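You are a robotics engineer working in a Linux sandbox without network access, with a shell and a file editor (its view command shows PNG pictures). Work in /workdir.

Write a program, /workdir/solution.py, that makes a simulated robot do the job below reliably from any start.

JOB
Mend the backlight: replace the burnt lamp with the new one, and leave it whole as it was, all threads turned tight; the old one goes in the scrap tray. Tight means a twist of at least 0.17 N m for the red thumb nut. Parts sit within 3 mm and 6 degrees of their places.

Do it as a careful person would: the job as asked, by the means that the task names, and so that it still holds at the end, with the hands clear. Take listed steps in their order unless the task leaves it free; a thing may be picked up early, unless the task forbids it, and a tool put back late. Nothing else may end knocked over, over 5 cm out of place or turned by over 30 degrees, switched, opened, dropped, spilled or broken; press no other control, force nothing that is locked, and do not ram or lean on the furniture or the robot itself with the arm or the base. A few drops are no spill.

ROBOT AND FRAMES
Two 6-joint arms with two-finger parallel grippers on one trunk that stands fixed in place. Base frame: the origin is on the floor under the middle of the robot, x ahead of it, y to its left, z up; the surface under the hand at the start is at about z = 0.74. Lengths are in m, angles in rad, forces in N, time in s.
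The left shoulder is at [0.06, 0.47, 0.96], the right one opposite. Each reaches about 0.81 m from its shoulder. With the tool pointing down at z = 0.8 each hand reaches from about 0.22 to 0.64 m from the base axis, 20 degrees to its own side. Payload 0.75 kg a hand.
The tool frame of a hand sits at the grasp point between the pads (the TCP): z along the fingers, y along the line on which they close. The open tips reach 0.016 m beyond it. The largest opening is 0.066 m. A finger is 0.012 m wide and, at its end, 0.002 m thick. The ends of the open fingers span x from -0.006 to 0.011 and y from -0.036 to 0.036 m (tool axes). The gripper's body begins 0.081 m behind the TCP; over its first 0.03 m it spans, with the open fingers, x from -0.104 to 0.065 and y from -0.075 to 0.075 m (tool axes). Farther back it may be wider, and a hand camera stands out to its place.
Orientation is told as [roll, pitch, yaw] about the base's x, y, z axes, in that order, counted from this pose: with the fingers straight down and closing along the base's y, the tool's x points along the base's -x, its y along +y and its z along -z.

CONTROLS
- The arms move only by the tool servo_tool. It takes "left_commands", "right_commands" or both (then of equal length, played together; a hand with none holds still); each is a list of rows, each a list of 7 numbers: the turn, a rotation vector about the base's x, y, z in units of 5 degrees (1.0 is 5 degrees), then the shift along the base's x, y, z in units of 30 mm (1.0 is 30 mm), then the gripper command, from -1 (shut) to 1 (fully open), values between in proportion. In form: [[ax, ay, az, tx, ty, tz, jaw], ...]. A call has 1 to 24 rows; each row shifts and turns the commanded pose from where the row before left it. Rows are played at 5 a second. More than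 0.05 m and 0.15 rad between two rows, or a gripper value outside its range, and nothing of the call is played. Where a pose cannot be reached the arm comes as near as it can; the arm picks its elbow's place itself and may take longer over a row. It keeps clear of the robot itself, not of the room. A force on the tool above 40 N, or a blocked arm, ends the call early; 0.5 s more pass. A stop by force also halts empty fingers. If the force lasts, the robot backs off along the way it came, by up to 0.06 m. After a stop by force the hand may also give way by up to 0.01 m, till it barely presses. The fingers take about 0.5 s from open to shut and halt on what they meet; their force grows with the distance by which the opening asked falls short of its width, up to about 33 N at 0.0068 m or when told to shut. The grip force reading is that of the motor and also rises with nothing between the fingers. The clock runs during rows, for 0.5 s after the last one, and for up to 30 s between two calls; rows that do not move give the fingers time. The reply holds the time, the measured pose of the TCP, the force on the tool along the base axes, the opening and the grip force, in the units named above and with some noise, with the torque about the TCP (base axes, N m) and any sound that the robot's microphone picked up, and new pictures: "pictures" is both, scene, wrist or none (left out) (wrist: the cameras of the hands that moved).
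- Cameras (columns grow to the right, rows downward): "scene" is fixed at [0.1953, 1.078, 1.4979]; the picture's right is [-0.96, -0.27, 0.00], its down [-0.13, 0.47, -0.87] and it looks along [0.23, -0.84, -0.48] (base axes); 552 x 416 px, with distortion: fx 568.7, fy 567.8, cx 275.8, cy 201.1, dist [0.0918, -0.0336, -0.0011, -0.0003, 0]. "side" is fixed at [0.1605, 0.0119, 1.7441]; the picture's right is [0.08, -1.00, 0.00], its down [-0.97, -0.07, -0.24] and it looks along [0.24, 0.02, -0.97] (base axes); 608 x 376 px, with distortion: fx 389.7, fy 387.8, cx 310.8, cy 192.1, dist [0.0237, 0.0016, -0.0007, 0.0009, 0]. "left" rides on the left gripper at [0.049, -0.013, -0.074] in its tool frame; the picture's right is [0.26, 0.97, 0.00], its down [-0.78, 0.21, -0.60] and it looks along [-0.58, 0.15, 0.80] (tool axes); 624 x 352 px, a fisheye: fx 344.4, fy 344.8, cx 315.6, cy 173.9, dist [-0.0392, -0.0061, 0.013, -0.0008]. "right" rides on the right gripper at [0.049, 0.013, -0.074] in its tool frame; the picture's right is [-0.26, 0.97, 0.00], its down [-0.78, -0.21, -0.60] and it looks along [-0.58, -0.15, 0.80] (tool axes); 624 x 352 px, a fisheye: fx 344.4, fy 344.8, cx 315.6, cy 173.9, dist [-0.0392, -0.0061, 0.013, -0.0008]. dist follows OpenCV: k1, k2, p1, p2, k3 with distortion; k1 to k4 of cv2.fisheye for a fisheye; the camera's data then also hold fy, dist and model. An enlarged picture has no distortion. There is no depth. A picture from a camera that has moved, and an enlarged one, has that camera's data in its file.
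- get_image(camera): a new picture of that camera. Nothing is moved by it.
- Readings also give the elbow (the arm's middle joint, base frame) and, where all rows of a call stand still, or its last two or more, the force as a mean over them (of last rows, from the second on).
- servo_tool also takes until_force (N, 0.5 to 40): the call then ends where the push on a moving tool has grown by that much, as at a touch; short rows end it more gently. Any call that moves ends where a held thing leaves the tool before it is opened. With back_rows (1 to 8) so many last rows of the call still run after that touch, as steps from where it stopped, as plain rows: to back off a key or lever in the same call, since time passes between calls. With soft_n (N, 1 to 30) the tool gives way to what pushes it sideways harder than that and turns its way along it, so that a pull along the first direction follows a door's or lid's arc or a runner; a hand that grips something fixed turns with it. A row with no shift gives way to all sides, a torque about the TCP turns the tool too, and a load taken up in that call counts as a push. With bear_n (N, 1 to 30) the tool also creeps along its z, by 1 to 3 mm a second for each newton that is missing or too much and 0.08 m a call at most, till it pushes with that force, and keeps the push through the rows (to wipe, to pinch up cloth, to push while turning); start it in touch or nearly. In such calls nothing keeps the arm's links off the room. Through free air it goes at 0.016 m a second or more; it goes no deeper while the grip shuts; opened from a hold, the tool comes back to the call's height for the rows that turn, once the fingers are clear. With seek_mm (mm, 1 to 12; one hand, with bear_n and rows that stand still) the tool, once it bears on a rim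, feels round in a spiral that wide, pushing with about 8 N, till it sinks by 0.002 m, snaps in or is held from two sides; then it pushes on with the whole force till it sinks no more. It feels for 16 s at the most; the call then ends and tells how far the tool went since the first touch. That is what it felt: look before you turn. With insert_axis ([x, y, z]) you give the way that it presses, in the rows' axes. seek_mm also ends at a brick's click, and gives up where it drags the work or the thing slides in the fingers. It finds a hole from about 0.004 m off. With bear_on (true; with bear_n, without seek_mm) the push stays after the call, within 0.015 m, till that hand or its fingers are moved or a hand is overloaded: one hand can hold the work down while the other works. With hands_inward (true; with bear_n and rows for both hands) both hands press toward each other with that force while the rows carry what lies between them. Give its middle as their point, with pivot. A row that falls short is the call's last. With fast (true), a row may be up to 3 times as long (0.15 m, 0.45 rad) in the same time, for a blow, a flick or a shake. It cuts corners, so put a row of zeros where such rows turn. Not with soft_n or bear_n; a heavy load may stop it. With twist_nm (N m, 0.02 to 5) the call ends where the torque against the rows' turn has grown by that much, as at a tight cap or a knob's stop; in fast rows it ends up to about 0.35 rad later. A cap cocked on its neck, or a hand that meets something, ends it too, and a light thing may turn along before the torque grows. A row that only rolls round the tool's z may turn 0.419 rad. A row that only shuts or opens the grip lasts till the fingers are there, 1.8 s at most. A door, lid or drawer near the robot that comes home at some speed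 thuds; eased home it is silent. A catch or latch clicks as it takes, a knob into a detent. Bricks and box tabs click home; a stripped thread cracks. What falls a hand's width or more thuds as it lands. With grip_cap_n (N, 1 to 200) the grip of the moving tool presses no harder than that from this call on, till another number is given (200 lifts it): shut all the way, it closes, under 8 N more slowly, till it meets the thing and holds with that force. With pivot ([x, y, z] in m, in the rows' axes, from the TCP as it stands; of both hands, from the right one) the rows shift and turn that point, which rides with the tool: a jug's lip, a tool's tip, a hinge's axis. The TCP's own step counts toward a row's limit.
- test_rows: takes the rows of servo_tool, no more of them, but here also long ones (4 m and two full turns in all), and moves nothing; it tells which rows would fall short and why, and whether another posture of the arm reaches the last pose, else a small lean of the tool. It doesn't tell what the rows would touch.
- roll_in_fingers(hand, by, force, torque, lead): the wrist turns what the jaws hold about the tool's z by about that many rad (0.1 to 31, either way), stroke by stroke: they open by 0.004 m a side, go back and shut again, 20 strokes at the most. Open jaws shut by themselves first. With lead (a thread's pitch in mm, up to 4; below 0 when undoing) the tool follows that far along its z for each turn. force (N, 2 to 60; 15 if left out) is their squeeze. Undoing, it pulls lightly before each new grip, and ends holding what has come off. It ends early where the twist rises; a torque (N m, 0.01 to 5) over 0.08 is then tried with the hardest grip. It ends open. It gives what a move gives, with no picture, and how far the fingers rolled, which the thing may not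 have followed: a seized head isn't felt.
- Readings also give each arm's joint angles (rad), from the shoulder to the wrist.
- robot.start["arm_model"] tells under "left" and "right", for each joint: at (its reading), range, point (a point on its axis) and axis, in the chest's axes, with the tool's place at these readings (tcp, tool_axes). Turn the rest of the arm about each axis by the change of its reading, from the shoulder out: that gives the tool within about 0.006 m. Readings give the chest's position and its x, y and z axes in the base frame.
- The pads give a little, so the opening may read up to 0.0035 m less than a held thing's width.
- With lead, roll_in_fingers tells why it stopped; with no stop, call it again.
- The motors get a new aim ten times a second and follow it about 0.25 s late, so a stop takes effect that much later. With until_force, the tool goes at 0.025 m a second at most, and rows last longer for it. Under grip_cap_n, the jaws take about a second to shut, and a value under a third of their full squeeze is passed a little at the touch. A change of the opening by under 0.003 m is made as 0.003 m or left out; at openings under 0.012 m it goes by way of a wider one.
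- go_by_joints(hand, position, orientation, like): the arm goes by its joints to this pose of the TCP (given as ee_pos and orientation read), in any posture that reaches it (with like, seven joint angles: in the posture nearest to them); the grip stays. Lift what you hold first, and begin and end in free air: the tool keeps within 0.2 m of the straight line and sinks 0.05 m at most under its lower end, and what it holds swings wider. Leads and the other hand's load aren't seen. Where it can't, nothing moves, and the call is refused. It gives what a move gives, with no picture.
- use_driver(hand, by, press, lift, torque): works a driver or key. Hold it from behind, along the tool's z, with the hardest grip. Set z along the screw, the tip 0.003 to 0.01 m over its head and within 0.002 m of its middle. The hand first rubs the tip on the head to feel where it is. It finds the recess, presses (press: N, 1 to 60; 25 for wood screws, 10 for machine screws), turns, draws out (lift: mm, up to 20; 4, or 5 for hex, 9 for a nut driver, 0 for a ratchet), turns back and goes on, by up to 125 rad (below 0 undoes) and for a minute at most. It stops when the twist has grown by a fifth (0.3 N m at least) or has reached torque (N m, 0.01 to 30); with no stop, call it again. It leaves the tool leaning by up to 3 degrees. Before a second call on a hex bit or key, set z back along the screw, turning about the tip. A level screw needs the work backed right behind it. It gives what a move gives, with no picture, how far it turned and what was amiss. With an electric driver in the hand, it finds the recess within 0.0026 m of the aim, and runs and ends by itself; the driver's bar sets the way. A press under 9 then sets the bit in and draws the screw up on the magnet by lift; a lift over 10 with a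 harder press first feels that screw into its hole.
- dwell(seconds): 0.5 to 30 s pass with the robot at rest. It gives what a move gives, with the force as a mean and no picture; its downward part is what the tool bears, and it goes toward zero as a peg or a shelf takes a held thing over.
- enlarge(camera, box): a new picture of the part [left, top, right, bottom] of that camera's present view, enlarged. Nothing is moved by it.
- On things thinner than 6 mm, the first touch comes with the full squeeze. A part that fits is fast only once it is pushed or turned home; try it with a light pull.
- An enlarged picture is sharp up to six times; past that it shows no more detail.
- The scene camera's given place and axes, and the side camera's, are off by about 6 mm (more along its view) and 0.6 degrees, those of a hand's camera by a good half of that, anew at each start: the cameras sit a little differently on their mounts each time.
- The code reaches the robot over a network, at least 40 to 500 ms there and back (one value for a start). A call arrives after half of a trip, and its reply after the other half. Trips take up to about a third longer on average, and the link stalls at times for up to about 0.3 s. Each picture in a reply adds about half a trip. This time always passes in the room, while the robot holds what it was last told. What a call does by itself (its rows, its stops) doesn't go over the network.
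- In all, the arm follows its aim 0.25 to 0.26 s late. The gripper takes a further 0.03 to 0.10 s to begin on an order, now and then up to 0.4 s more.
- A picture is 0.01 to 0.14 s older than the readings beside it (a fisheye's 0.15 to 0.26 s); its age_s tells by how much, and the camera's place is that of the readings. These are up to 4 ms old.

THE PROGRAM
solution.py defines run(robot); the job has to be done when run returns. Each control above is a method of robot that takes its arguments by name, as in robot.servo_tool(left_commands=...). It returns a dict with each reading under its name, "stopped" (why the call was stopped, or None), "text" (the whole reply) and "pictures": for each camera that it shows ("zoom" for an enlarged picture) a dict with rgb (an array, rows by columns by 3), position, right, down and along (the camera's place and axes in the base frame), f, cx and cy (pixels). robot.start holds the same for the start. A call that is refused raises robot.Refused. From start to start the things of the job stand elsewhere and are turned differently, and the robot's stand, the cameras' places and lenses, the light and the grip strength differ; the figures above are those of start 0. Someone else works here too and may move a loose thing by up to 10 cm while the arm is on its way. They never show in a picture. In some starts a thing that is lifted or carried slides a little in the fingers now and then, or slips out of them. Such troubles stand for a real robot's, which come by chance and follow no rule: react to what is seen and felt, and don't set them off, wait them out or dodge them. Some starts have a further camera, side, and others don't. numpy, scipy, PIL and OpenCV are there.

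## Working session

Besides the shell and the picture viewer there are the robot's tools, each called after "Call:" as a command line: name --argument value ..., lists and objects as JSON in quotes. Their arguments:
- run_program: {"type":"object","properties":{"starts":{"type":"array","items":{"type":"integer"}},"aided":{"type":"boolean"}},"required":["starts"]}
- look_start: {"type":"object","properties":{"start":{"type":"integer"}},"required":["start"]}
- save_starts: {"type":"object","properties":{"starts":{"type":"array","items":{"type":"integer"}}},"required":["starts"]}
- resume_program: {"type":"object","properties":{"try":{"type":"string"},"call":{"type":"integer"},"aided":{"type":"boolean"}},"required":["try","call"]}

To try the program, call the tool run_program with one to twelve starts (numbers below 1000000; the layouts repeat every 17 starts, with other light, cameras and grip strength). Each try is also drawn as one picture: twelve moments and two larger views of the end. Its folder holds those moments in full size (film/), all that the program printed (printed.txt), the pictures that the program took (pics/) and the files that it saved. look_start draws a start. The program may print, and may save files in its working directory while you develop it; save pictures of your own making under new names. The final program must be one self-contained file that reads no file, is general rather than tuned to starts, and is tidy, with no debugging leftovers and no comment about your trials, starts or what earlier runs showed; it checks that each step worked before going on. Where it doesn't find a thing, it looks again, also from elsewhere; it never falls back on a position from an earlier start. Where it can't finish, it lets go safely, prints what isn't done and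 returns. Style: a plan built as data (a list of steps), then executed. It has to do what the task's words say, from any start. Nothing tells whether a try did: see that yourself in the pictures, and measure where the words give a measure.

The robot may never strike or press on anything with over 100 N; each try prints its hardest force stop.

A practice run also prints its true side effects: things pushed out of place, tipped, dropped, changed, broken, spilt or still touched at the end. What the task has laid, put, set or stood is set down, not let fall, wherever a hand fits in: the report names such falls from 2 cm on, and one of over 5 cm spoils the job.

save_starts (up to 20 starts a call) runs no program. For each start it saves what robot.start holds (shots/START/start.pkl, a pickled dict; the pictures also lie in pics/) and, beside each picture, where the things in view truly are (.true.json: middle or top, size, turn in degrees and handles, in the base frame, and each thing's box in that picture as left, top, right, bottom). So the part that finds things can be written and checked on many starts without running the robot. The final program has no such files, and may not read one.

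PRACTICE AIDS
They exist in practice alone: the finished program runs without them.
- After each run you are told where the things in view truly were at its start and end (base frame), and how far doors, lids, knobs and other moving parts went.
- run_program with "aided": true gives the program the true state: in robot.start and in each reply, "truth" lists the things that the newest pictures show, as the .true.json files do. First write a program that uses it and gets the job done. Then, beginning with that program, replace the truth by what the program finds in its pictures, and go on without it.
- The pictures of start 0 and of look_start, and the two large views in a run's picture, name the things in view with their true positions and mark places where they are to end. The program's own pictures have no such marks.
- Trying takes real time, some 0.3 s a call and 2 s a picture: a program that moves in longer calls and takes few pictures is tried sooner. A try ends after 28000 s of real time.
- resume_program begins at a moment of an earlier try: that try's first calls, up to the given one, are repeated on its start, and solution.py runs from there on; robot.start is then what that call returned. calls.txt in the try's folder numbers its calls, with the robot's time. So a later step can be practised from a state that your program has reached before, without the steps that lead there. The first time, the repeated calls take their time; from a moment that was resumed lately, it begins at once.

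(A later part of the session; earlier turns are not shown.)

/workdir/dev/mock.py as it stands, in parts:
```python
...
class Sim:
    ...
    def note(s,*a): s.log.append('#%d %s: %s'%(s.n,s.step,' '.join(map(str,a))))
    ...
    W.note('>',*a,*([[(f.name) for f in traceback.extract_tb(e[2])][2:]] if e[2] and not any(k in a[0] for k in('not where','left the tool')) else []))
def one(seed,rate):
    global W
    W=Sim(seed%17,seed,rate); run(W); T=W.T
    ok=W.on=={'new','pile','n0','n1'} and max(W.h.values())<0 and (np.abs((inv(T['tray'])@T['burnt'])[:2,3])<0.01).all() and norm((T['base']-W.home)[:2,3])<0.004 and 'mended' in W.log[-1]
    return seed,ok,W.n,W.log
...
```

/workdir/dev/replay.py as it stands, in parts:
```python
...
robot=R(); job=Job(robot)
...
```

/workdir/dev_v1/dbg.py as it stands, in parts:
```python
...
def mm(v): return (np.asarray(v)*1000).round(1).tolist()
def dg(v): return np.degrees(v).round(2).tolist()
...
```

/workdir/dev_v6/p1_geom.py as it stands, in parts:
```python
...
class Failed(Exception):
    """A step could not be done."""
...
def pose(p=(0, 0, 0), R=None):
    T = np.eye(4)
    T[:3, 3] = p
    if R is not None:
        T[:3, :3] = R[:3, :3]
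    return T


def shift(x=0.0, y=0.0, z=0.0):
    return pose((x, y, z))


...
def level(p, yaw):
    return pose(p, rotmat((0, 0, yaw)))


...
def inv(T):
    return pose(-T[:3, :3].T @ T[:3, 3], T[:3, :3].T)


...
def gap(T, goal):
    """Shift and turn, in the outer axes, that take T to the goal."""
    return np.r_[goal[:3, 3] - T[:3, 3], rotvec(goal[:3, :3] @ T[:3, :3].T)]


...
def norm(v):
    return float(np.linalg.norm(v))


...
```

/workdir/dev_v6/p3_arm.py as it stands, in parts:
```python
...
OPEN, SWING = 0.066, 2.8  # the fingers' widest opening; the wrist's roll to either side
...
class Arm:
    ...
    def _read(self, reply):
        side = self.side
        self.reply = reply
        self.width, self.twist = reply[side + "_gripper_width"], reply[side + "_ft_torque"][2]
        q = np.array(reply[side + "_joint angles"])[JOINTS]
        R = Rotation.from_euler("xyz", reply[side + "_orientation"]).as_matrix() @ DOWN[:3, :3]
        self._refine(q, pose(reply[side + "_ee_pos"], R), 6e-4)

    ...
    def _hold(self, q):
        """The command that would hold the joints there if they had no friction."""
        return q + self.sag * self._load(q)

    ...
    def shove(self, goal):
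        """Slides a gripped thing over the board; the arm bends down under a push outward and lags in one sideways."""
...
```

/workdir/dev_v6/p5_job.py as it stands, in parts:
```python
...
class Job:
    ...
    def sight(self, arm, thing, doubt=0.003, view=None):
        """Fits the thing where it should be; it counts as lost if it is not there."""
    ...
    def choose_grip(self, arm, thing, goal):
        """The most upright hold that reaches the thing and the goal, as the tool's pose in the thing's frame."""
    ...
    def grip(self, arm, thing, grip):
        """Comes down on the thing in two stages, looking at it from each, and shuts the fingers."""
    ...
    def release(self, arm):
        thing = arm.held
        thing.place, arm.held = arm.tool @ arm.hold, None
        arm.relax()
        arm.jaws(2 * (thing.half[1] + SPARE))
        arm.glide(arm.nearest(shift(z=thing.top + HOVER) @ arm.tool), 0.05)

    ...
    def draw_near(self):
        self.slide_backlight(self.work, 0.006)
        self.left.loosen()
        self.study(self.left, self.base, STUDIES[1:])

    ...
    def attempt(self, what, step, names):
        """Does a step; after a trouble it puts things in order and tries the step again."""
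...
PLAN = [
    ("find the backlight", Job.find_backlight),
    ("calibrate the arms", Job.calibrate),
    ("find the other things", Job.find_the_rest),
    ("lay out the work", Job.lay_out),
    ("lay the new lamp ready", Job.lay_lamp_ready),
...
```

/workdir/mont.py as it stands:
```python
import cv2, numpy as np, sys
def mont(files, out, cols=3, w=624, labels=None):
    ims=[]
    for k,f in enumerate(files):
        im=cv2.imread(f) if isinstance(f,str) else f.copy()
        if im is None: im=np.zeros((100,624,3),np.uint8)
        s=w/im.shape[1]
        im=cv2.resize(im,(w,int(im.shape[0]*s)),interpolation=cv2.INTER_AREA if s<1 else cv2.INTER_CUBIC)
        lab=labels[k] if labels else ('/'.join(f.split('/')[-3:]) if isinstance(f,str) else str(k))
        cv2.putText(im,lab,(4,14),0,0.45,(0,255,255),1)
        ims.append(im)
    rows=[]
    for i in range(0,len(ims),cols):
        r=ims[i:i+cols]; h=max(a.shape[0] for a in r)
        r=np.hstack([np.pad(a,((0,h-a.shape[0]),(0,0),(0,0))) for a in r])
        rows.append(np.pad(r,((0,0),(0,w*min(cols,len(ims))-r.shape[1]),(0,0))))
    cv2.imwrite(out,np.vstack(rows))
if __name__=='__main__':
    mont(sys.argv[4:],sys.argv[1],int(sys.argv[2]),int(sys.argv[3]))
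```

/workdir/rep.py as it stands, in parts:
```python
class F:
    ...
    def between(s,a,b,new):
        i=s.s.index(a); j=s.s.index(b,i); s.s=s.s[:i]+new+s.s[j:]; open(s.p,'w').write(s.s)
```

```bash
cd /workdir; uptime; ls -ld --time-style=full-iso runs/066_* runs/067_* | awk '{print $7,$9}'; for s in 61 63 65; do ls -l --time-style=full-iso runs/067_start$s/calls.txt | awk '{print $7}'; done; tail -75 runs/067_start65/calls.txt | awk '{printf "%s:%s ",$1,substr($4,1,1)}'; echo; python3 mont.py /tmp/m65.png 6 260 $(ls runs/067_start65/pics/*_zoom.png | sort -t/ -k4 -n | tail -12)
```

```text
 19:19:52 up 22:07,  0 users,  load average: 0.07, 0.03, 0.00
17:50:20.377184937 runs/066_start58
17:54:50.945196349 runs/066_start59
17:49:35.221183032 runs/066_start60
17:51:18.869187404 runs/066_start70
19:19:06.961409603 runs/067_start61
19:02:59.913368815 runs/067_start63
19:03:10.149369246 runs/067_start65
00:00:00.000000000
00:00:00.000000000
00:00:00.000000000
926:s 927:s 928:e 929:s 930:s 931:s 932:s 933:s 934:s 935:s 936:s 937:s 938:s 939:s 940:s 941:s 942:s 943:s 944:s 945:s 946:s 947:e 948:s 949:s 950:e 951:s 952:s 953:s 954:e 955:s 956:s 957:s 958:s 959:s 960:s 961:s 962:s 963:s 964:s 965:s 966:s 967:s 968:s 969:s 970:s 971:s 972:e 973:s 974:s 975:e 976:s 977:s 978:s 979:e 980:s 981:s 982:s 983:s 984:s 985:s 986:s 987:s 988:s 989:s 990:s 991:s 992:s 993:s 994:s 995:s 996:e 997:s 998:s 999:s 1000:s 
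```

Call:
save_starts --starts '[65,63,58]'

```text
shots/65: start.pkl, pics/000_scene.true.json, pics/000_right.true.json, pics/000_left.true.json, pics/000_side.true.json
shots/63: start.pkl, pics/000_scene.true.json, pics/000_right.true.json, pics/000_left.true.json, pics/000_side.true.json
shots/58: start.pkl, pics/000_scene.true.json, pics/000_right.true.json, pics/000_left.true.json, pics/000_side.true.json
```

View /workdir/runs/067_start65/film.png

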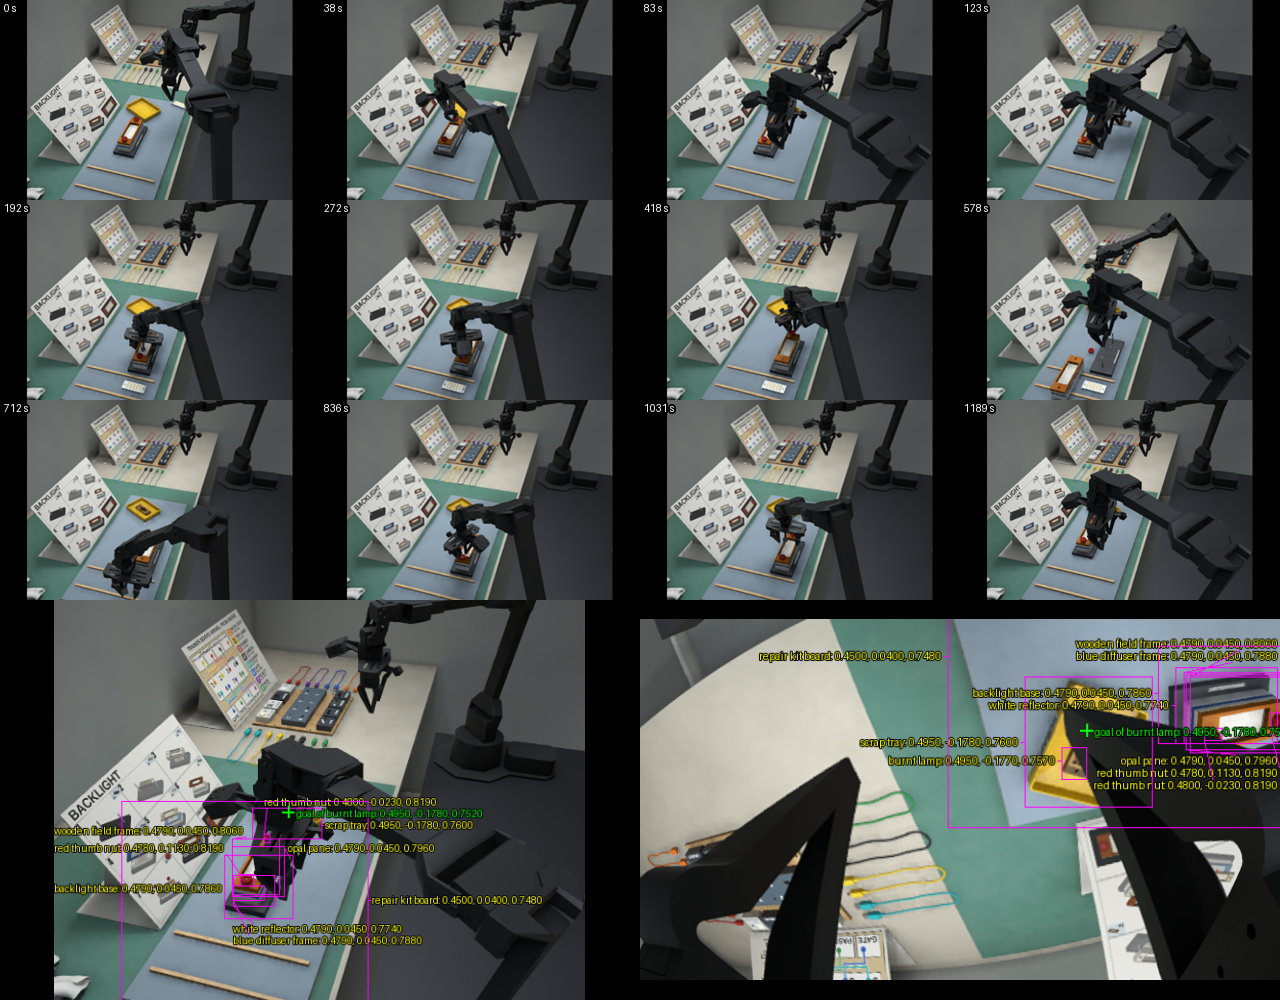

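```bash
cd /workdir; for s in 65 63 58; do r=$(ls -d runs/06[67]_start$s); timeout 100 python3 dev/replay.py $r $s 2000 17 2>&1 | tail -3; echo "--- $s"; awk '/^== 3 /,/^== 4 /' /tmp/rp/log.txt | cut -c1-110; awk '/^== 5 /,/^== 6 /' /tmp/rp/log.txt | cut -c1-110 | head -5;  awk '/^== 16 /,0' /tmp/rp/log.txt | cut -c1-110; cp /tmp/rp/state_replay.pkl /tmp/state_$s.pkl; done
```

```text
far from the record at 868 [-3.5, -4.8, -11.9] [1.54, 2.17, -0.15]
state at step 17 picture 996 ->/tmp/rp/state_replay.pkl
--- 65
== 3 #76 lay out the work
   #79 sight l backlight (474.7 31.1 748.0|-89.6 t0.1) 1.0 318
== 4 #79 lay the new lamp ready
== 5 #134 draw the backlight within easy reach
   #138 sight l backlight (474.8 30.8 748.0|-89.6 t0.1) 1.0 301
   #142 sight l backlight (474.5 31.2 747.6|-89.6 t0.0) 0.97 255
   #161 sight l backlight (372.8 102.3 748.1|-89.2 t0.1) 1.0 314
== 6 #171 take off the near thumb nut
== 16 #816 slide the backlight back to its place
   #846 sight l backlight (369.9 104.2 748.1|-89.4 t0.3) 1.0 286
   #850 sight l backlight (370.1 104.3 747.9|-89.4 t0.3) 1.0 261
   #868 sight l backlight (472.1 28.4 747.9|-89.0 t0.3) 1.0 323
   #871 sight l backlight (472.1 28.1 748.0|-89.0 t0.3) 1.0 302
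   #875 sight l backlight (472.0 28.9 747.8|-89.0 t0.3) 0.96 256
   #895 sight l backlight (472.5 28.9 748.0|-89.3 t0.3) 1.0 312
   #898 sight l backlight (472.5 28.7 748.2|-89.2 t0.3) 1.0 318
   #902 sight l backlight (472.3 29.2 747.8|-89.2 t0.3) 0.97 255
   #921 sight l backlight (472.1 29.5 748.1|-89.3 t0.3) 1.0 321
   #924 sight l backlight (472.0 29.3 748.1|-89.3 t0.3) 1.0 309
   #928 sight l backlight (471.9 29.5 747.8|-89.3 t0.3) 0.99 269
   #947 sight l backlight (479.2 36.4 748.2|-89.2 t0.3) 1.0 317
   #950 sight l backlight (479.1 36.4 747.9|-89.2 t0.3) 1.0 307
   #954 sight l backlight (479.1 36.8 748.0|-89.2 t0.3) 0.95 252
   #972 sight l backlight (478.8 36.2 748.2|-89.2 t0.3) 1.0 315
   #975 sight l backlight (478.8 36.1 748.1|-89.1 t0.3) 1.0 304
   #979 sight l backlight (478.8 36.7 747.7|-89.1 t0.3) 0.98 259
   #996 sight l backlight (478.5 36.0 748.2|-89.0 t0.3) 1.0 314
== 17 #996 clear the hands
far from the record at 931 [-3.3, -0.6, 2.1] [5.6, -0.35, 1.06]
far from the record at 952 [0.6, -1.7, -12.8] [1.48, 0.68, 0.35]
state at step 17 picture 952 ->/tmp/rp/state_replay.pkl
--- 63
== 3 #68 lay out the work
   #71 sight l backlight (471.9 35.6 747.9|-91.6 t0.3) 1.0 297
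== 4 #71 lay the new lamp ready
== 5 #131 draw the backlight within easy reach
   #135 sight l backlight (471.9 35.5 747.8|-91.6 t0.3) 1.0 287
   #139 sight l backlight (471.8 35.5 747.8|-91.6 t0.2) 0.97 247
   #157 sight l backlight (367.8 108.5 747.9|-91.6 t0.3) 1.0 298
== 6 #167 take off the near thumb nut
== 16 #802 slide the backlight back to its place
   #832 sight l backlight (368.2 106.8 747.6|-91.4 t0.1) 1.0 270
   #836 sight l backlight (367.8 106.7 747.5|-91.4 t0.1) 1.0 258
   #853 sight l backlight (470.1 32.3 748.1|-91.2 t0.1) 1.0 300
   #856 sight l backlight (470.5 32.1 748.0|-91.2 t0.1) 0.99 271
   #860 sight l backlight (470.2 32.1 747.9|-91.1 t0.2) 0.96 246
   #877 sight l backlight (469.9 34.9 748.3|-92.4 t0.1) 0.99 273
   #880 sight l backlight (469.6 35.0 747.9|-92.4 t0.1) 1.0 299
   #884 sight l backlight (469.3 35.1 748.0|-92.4 t0.2) 0.97 250
   #902 sight l backlight (474.5 37.5 747.9|-91.2 t0.1) 1.0 303
   #905 sight l backlight (474.6 37.3 748.1|-91.2 t0.1) 1.0 294
   #909 sight l backlight (474.4 37.5 748.0|-91.2 t0.2) 0.98 245
   #931 sight l backlight (469.0 36.6 748.0|-90.6 t0.1) 1.0 299
   #934 sight l backlight (469.0 36.4 748.1|-90.6 t0.2) 1.0 299
   #938 sight l backlight (468.9 36.6 747.9|-90.5 t0.1) 0.97 256
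   #952 sight l backlight (472.3 38.0 748.0|-91.9 t0.1) 1.0 299
== 17 #952 clear the hands
far from the record at 406 [-161.9, -187.7, -176.6] [-0.7, -1.65, -159.54]
far from the record at 411 [48.0, -309.6, -120.9] [1.31, 1.16, 61.06]
state at step 17 picture 411 ->/tmp/rp/state_replay.pkl
--- 58
== 3 #73 lay out the work
   #76 sight l backlight (474.5 35.6 747.9|-90.9 t0.2) 1.0 311
== 4 #76 lay the new lamp ready
== 5 #132 draw the backlight within easy reach
   #136 sight l backlight (474.5 35.6 747.9|-90.8 t0.1) 1.0 295
   #140 sight l backlight (474.3 35.3 747.6|-90.9 t0.1) 1.0 258
   #158 sight l backlight (375.0 108.5 748.0|-90.8 t0.2) 1.0 306
== 6 #167 take off the near thumb nut
== 16 #411 slide the backlight back to its place
slide the backlight back to its place: 'NoneType' object is not subscriptable
slide the backlight back to its place: unsupported operand type(s) for -: 'NoneType' and 'float'
slide the backlight back to its place: unsupported operand type(s) for -: 'NoneType' and 'float'
slide the backlight back to its place: unsupported operand type(s) for -: 'NoneType' and 'float'
slide the backlight back to its place: unsupported operand type(s) for -: 'NoneType' and 'float'
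slide the backlight back to its place: unsupported operand type(s) for -: 'NoneType' and 'float'
slide the backlight back to its place: unsupported operand type(s) for -: 'NoneType' and 'float'
slide the backlight back to its place: unsupported operand type(s) for -: 'NoneType' and 'float'
== 17 #411 clear the hands
```

```bash
cd /workdir; cat > /tmp/e4.py <<'E'
from rep import F
f=F('p5_job.py')
f.between('''    def slide_backlight(self, goal, within):''','''    def draw_near(self):''','''    def shove_backlight(self, aim):
        arm = self.left
        self.grip(arm, self.base, self.choose_grip(arm, self.base, aim))
        arm.shove(shift(z=self.base.place[2, 3] - aim[2, 3]) @ aim @ inv(arm.hold))
        self.release(arm)
        self.sight(arm, self.base, 0.004)

    def stands_at(self, place, within):
        miss = gap(self.base.level(), place)
        return norm(miss[:2]) < within and abs(miss[5]) < 12 * within

    def slide_backlight(self, goal, within):
        for allowed in [within] * 5 + [1.5 * within, 0.01]:
            if self.stands_at(goal, allowed):
                return
            self.shove_backlight(goal)
        raise Failed("the backlight does not stay where it is put")

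''')
f('''        self.left.errors = self.home_errors
        self.slide_backlight(self.home, 0.0017)
''','''        """A short shove sticks or jumps, so after a miss the whole stroke is made again, aimed off by that miss."""
        self.left.errors, aim = self.home_errors, self.home
        start = self.work if norm(gap(self.work, self.home)[:2]) > 0.03 else shift(-0.03, 0.03) @ self.home
        for gain, within in zip((1.0, 0.7, 0.5, 0.5, 0.5), (0.0017, 0.0017, 0.002, 0.0022, 0.0024)):
            if self.stands_at(self.home, within):
                return
            self.slide_backlight(start, 0.01)
            self.shove_backlight(aim)
            aim = pose(gain * gap(self.base.level(), self.home)[:3] * [1, 1, 0]) @ aim
        self.slide_backlight(self.home, 0.0026)
''')
E
PYTHONPATH=/workdir python3 /tmp/e4.py; diff dev_v6/p5_job.py dev/p5_job.py | head -70
python3 dev/replay.py runs/067_start65 65 171 6 | tail -1
cat > /tmp/x65.py <<'E'

def experiment(job):
    import time
    r=job.left.robot.dwell(seconds=0.5)
    for a in (job.left,job.right):
        a._read(r); a.opening=OPEN; a.adrift=True; a.command=a._hold(a.q)
    job.active=job.left
    sb=Job.shove_backlight
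    def logged(s,aim):
        sb(s,aim); say('#%d aim'%s.left.robot.n,mm(gap(s.home,aim)[:2]),'at',mm(gap(s.home,s.base.level())[:2]),dg(gap(s.home,s.base.level())[5:]))
    Job.shove_backlight=logged
    for k in range(3):
        say('push',k)
        if k==2: job.work=job.home
        if k: job.slide_backlight(job.work if k==1 else shift(-0.03,0.03)@job.home,0.01)
        say(job.attempt('push',Job.push_back,()))
E
./build.sh "VERBOSE=1" /tmp/rp/state_replay.pkl /tmp/x65.py
```

```text
382c382
<     def slide_backlight(self, goal, within):
---
>     def shove_backlight(self, aim):
383a384,393
>         self.grip(arm, self.base, self.choose_grip(arm, self.base, aim))
>         arm.shove(shift(z=self.base.place[2, 3] - aim[2, 3]) @ aim @ inv(arm.hold))
>         self.release(arm)
>         self.sight(arm, self.base, 0.004)
> 
>     def stands_at(self, place, within):
>         miss = gap(self.base.level(), place)
>         return norm(miss[:2]) < within and abs(miss[5]) < 12 * within
> 
>     def slide_backlight(self, goal, within):
385,386c395
<             miss = gap(self.base.level(), goal)
<             if norm(miss[:2]) < allowed and abs(miss[5]) < 12 * allowed:
---
>             if self.stands_at(goal, allowed):
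388,391c397
<             self.grip(arm, self.base, self.choose_grip(arm, self.base, goal))
<             arm.shove(shift(z=self.base.place[2, 3] - goal[2, 3]) @ goal @ inv(arm.hold))
<             self.release(arm)
<             self.sight(arm, self.base, 0.004)
---
>             self.shove_backlight(goal)
400,401c406,415
<         self.left.errors = self.home_errors
<         self.slide_backlight(self.home, 0.0017)
---
>         """A short shove sticks or jumps, so after a miss the whole stroke is made again, aimed off by that miss."""
>         self.left.errors, aim = self.home_errors, self.home
>         start = self.work if norm(gap(self.work, self.home)[:2]) > 0.03 else shift(-0.03, 0.03) @ self.home
>         for gain, within in zip((1.0, 0.7, 0.5, 0.5, 0.5), (0.0017, 0.0017, 0.002, 0.0022, 0.0024)):
>             if self.stands_at(self.home, within):
>                 return
>             self.slide_backlight(start, 0.01)
>             self.shove_backlight(aim)
>             aim = pose(gain * gap(self.base.level(), self.home)[:3] * [1, 1, 0]) @ aim
>         self.slide_backlight(self.home, 0.0026)
state at step 6 picture 171 ->/tmp/rp/state_replay.pkl
resume at call 171
```

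```bash
cd /workdir; PYTHONPATH=/workdir python3 - <<'E'
from rep import F
F('p5_job.py')('''            aim = pose(gain * gap(self.base.level(), self.home)[:3] * [1, 1, 0]) @ aim
''','''            aim = shift(*gain * np.clip(gap(self.base.level(), self.home)[:2], -0.006, 0.006)) @ aim
''')
E
grep -n -A3 "^def shift\|^def gap" dev/p1_geom.py; ./build.sh "VERBOSE=1" /tmp/rp/state_replay.pkl /tmp/x65.py
```

```text
39:def shift(x=0.0, y=0.0, z=0.0):
40-    return pose((x, y, z))
41-
42-
--
73:def gap(T, goal):
74-    """Shift and turn, in the outer axes, that take T to the goal."""
75-    return np.r_[goal[:3, 3] - T[:3, 3], rotvec(goal[:3, :3] @ T[:3, :3].T)]
76-
resume at call 171
```

Call:
resume_program --try "067_start65" --call 171

```text
start 65: the program ran to its end; ended at 690 s after 421 calls; force stops 0; side effects: none; picture: runs/069_start65/film.png
truly, at the start (base frame, m): new lamp middle [0.327, -0.275, 0.753], turned -17.0 degrees; white reflector middle [0.475, 0.04, 0.774], turned -90.0 degrees; blue diffuser frame middle [0.475, 0.04, 0.788], turned -90.0 degrees; opal pane middle [0.475, 0.04, 0.796], turned -90.0 degrees; wooden field frame middle [0.475, 0.04, 0.806], turned -90.0 degrees; red thumb nut middle [0.475, 0.108, 0.819], turned -90.0 degrees; red thumb nut middle [0.475, -0.028, 0.819], turned -90.0 degrees; scrap tray top [0.495, -0.178, 0.752], turned 150.0 degrees; repair kit board middle [0.45, 0.04, 0.748], turned -90.0 degrees; backlight base middle [0.475, 0.04, 0.786], turned -90.0 degrees; scrap tray middle [0.495, -0.178, 0.76], turned -30.0 degrees
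truly, at the end (base frame, m): new lamp middle [0.376, 0.269, 0.753], turned -1.0 degrees; white reflector middle [0.475, 0.04, 0.774], turned -89.0 degrees; blue diffuser frame middle [0.475, 0.04, 0.788], turned -89.0 degrees; opal pane middle [0.475, 0.04, 0.796], turned -89.0 degrees; wooden field frame middle [0.475, 0.04, 0.806], turned -89.0 degrees; red thumb nut middle [0.474, 0.108, 0.819], turned -89.0 degrees; red thumb nut middle [0.477, -0.028, 0.819], turned -89.0 degrees; scrap tray top [0.495, -0.179, 0.752], turned 149.0 degrees; backlight base middle [0.475, 0.04, 0.786], turned -89.0 degrees; repair kit board middle [0.45, 0.04, 0.748], turned -90.0 degrees; backlight leaflet middle [0.725, 0.013, 0.873], turned -89.0 degrees; scrap tray middle [0.495, -0.179, 0.76], turned -31.0 degrees
push 0
#199 aim [0.0, 0.0] at [-1.5, -2.0] [0.1]
#229 aim [-99.3, 69.3] at [-99.8, 71.2] [0.49]
#256 aim [1.5, 2.0] at [0.2, 0.2] [-0.26]
True
push 1
#281 aim [-99.3, 69.3] at [-99.3, 70.4] [-0.58]
#306 aim [0.0, 0.0] at [-1.9, -2.3] [0.74]
#331 aim [-99.3, 69.3] at [-97.6, 71.0] [0.81]
#358 aim [1.9, 2.3] at [-1.6, 1.6] [-0.62]
#382 aim [-99.3, 69.3] at [-99.1, 70.8] [0.12]
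#408 aim [3.0, 1.2] at [2.6, -1.4] [-0.26]
#433 aim [-99.3, 69.3] at [-98.9, 72.4] [0.42]
#458 aim [1.7, 1.9] at [-0.7, 0.4] [-0.86]
True
push 2
#478 aim [-30.0, 30.0] at [-30.6, 29.8] [0.7]
#498 aim [0.0, 0.0] at [1.5, 1.1] [1.11]
#520 aim [-30.0, 30.0] at [-31.9, 29.8] [0.73]
#544 aim [-1.5, -1.1] at [-0.0, 0.5] [1.43]
#564 aim [-30.0, 30.0] at [-31.3, 28.7] [0.91]
#592 aim [-1.5, -1.4] at [0.6, -0.1] [1.17]
True
```

```bash
cd /workdir; cat dev/p1_geom.py dev/p2_vis.py dev/p3_arm.py dev/p4_shapes.py dev/p5_job.py > solution.py; python3 -m py_compile solution.py && cp solution.py dev/final_v7.py
python3 - <<'E'
s=open('/workdir/dev/mock.py').read()
s=s.replace("def one(seed,rate):","""def _off():
    for k in W.on|{'base'}: W.T[k]=shift(-0.002,-0.003)@W.T[k]
_rel=Job.release
def _r(s,arm):
    base=arm.held is s.base; _rel(s,arm)
    if base and W.step=='push_back': _off()
Job.release=_r
def push_back(s):
    _off(); Job.push_back(s); W.note('off',(1000*(W.T['base']-W.home)[:2,3]).round(1),'stroke',round(1000*norm(gap(s.work,s.home)[:2])))
PLAN[16]=(PLAN[16][0],push_back)
def one(seed,rate):""")
open('/tmp/mock2.py','w').write(s)
E
timeout 200 python3 /tmp/mock2.py 0 17 0 | cut -c1-130 | paste -sd' ' | sed 's/== /\n/g'; diff dev/final_v6.py solution.py | grep -c '^[<>]'; grep -nE "open\(|pickle|truth|VERBOSE|STATE|import " solution.py; sed -n 1,14p solution.py; wc -l solution.py
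python3 - <<'E'
import cv2,numpy as np
cv2.imwrite('/tmp/e.png',np.vstack([cv2.imread('/workdir/runs/067_start%d/film.png'%s)[600:] for s in (61,63)]))
E
```

```text
0 OK 764     #760 push_back: off [1.  1.3] stroke 46 
1 OK 711     #707 push_back: off [-0.4 -1.5] stroke 88 
2 OK 792     #788 push_back: off [1.  1.3] stroke 46 
3 OK 814     #810 push_back: off [0.6 0.6] stroke 11 
4 OK 826     #822 push_back: off [0.6 0.6] stroke 11 
5 OK 760     #756 push_back: off [-0.5 -1.4] stroke 126 
6 OK 751     #747 push_back: off [-0.5 -1.4] stroke 126 
7 OK 779     #775 push_back: off [-0.5 -1.4] stroke 126 
8 OK 769     #765 push_back: off [-0.5 -1.4] stroke 126 
9 OK 733     #729 push_back: off [-0.6 -1.3] stroke 81 
10 OK 739     #735 push_back: off [-0.4 -1.5] stroke 88 
11 OK 792     #788 push_back: off [1.  1.3] stroke 46 
12 OK 760     #756 push_back: off [-0.5 -1.4] stroke 126 
13 OK 764     #760 push_back: off [1.1 1.4] stroke 46 
14 OK 760     #756 push_back: off [-0.5 -1.4] stroke 126 
15 OK 739     #735 push_back: off [-0.4 -1.5] stroke 88 
16 OK 741     #737 push_back: off [-0.5 -1.4] stroke 126
32
6:import itertools
8:import cv2
9:import numpy as np
10:from scipy.spatial.transform import Rotation
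"""Mends the backlight: takes off its thumb nuts and frames, swaps the lamp and builds it up again.

Every place comes from outlines fitted in the hand cameras' pictures, which also calibrate the arms.
PLAN, at the end, lists the steps.
"""
import itertools

import cv2
import numpy as np
from scipy.spatial.transform import Rotation


class Failed(Exception):
    """A step could not be done."""
1681 solution.py
```

View /tmp/e.png

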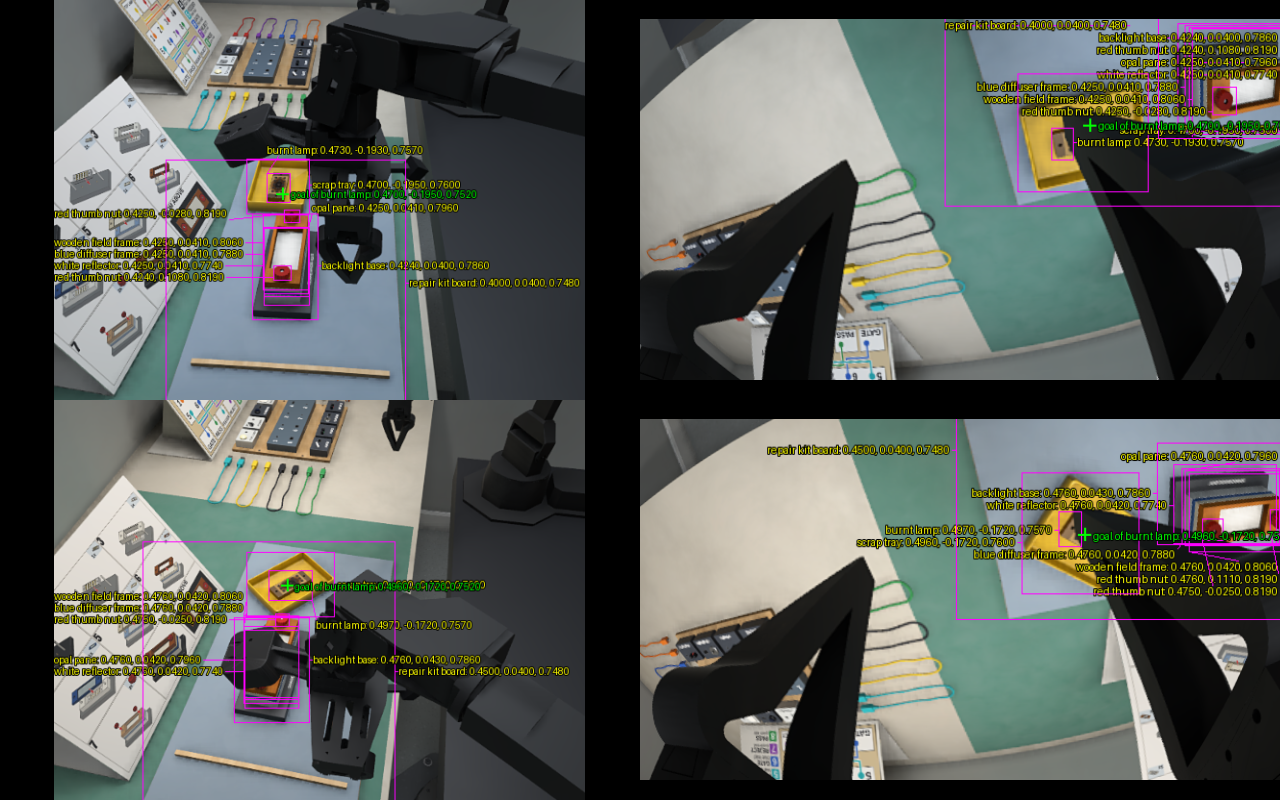

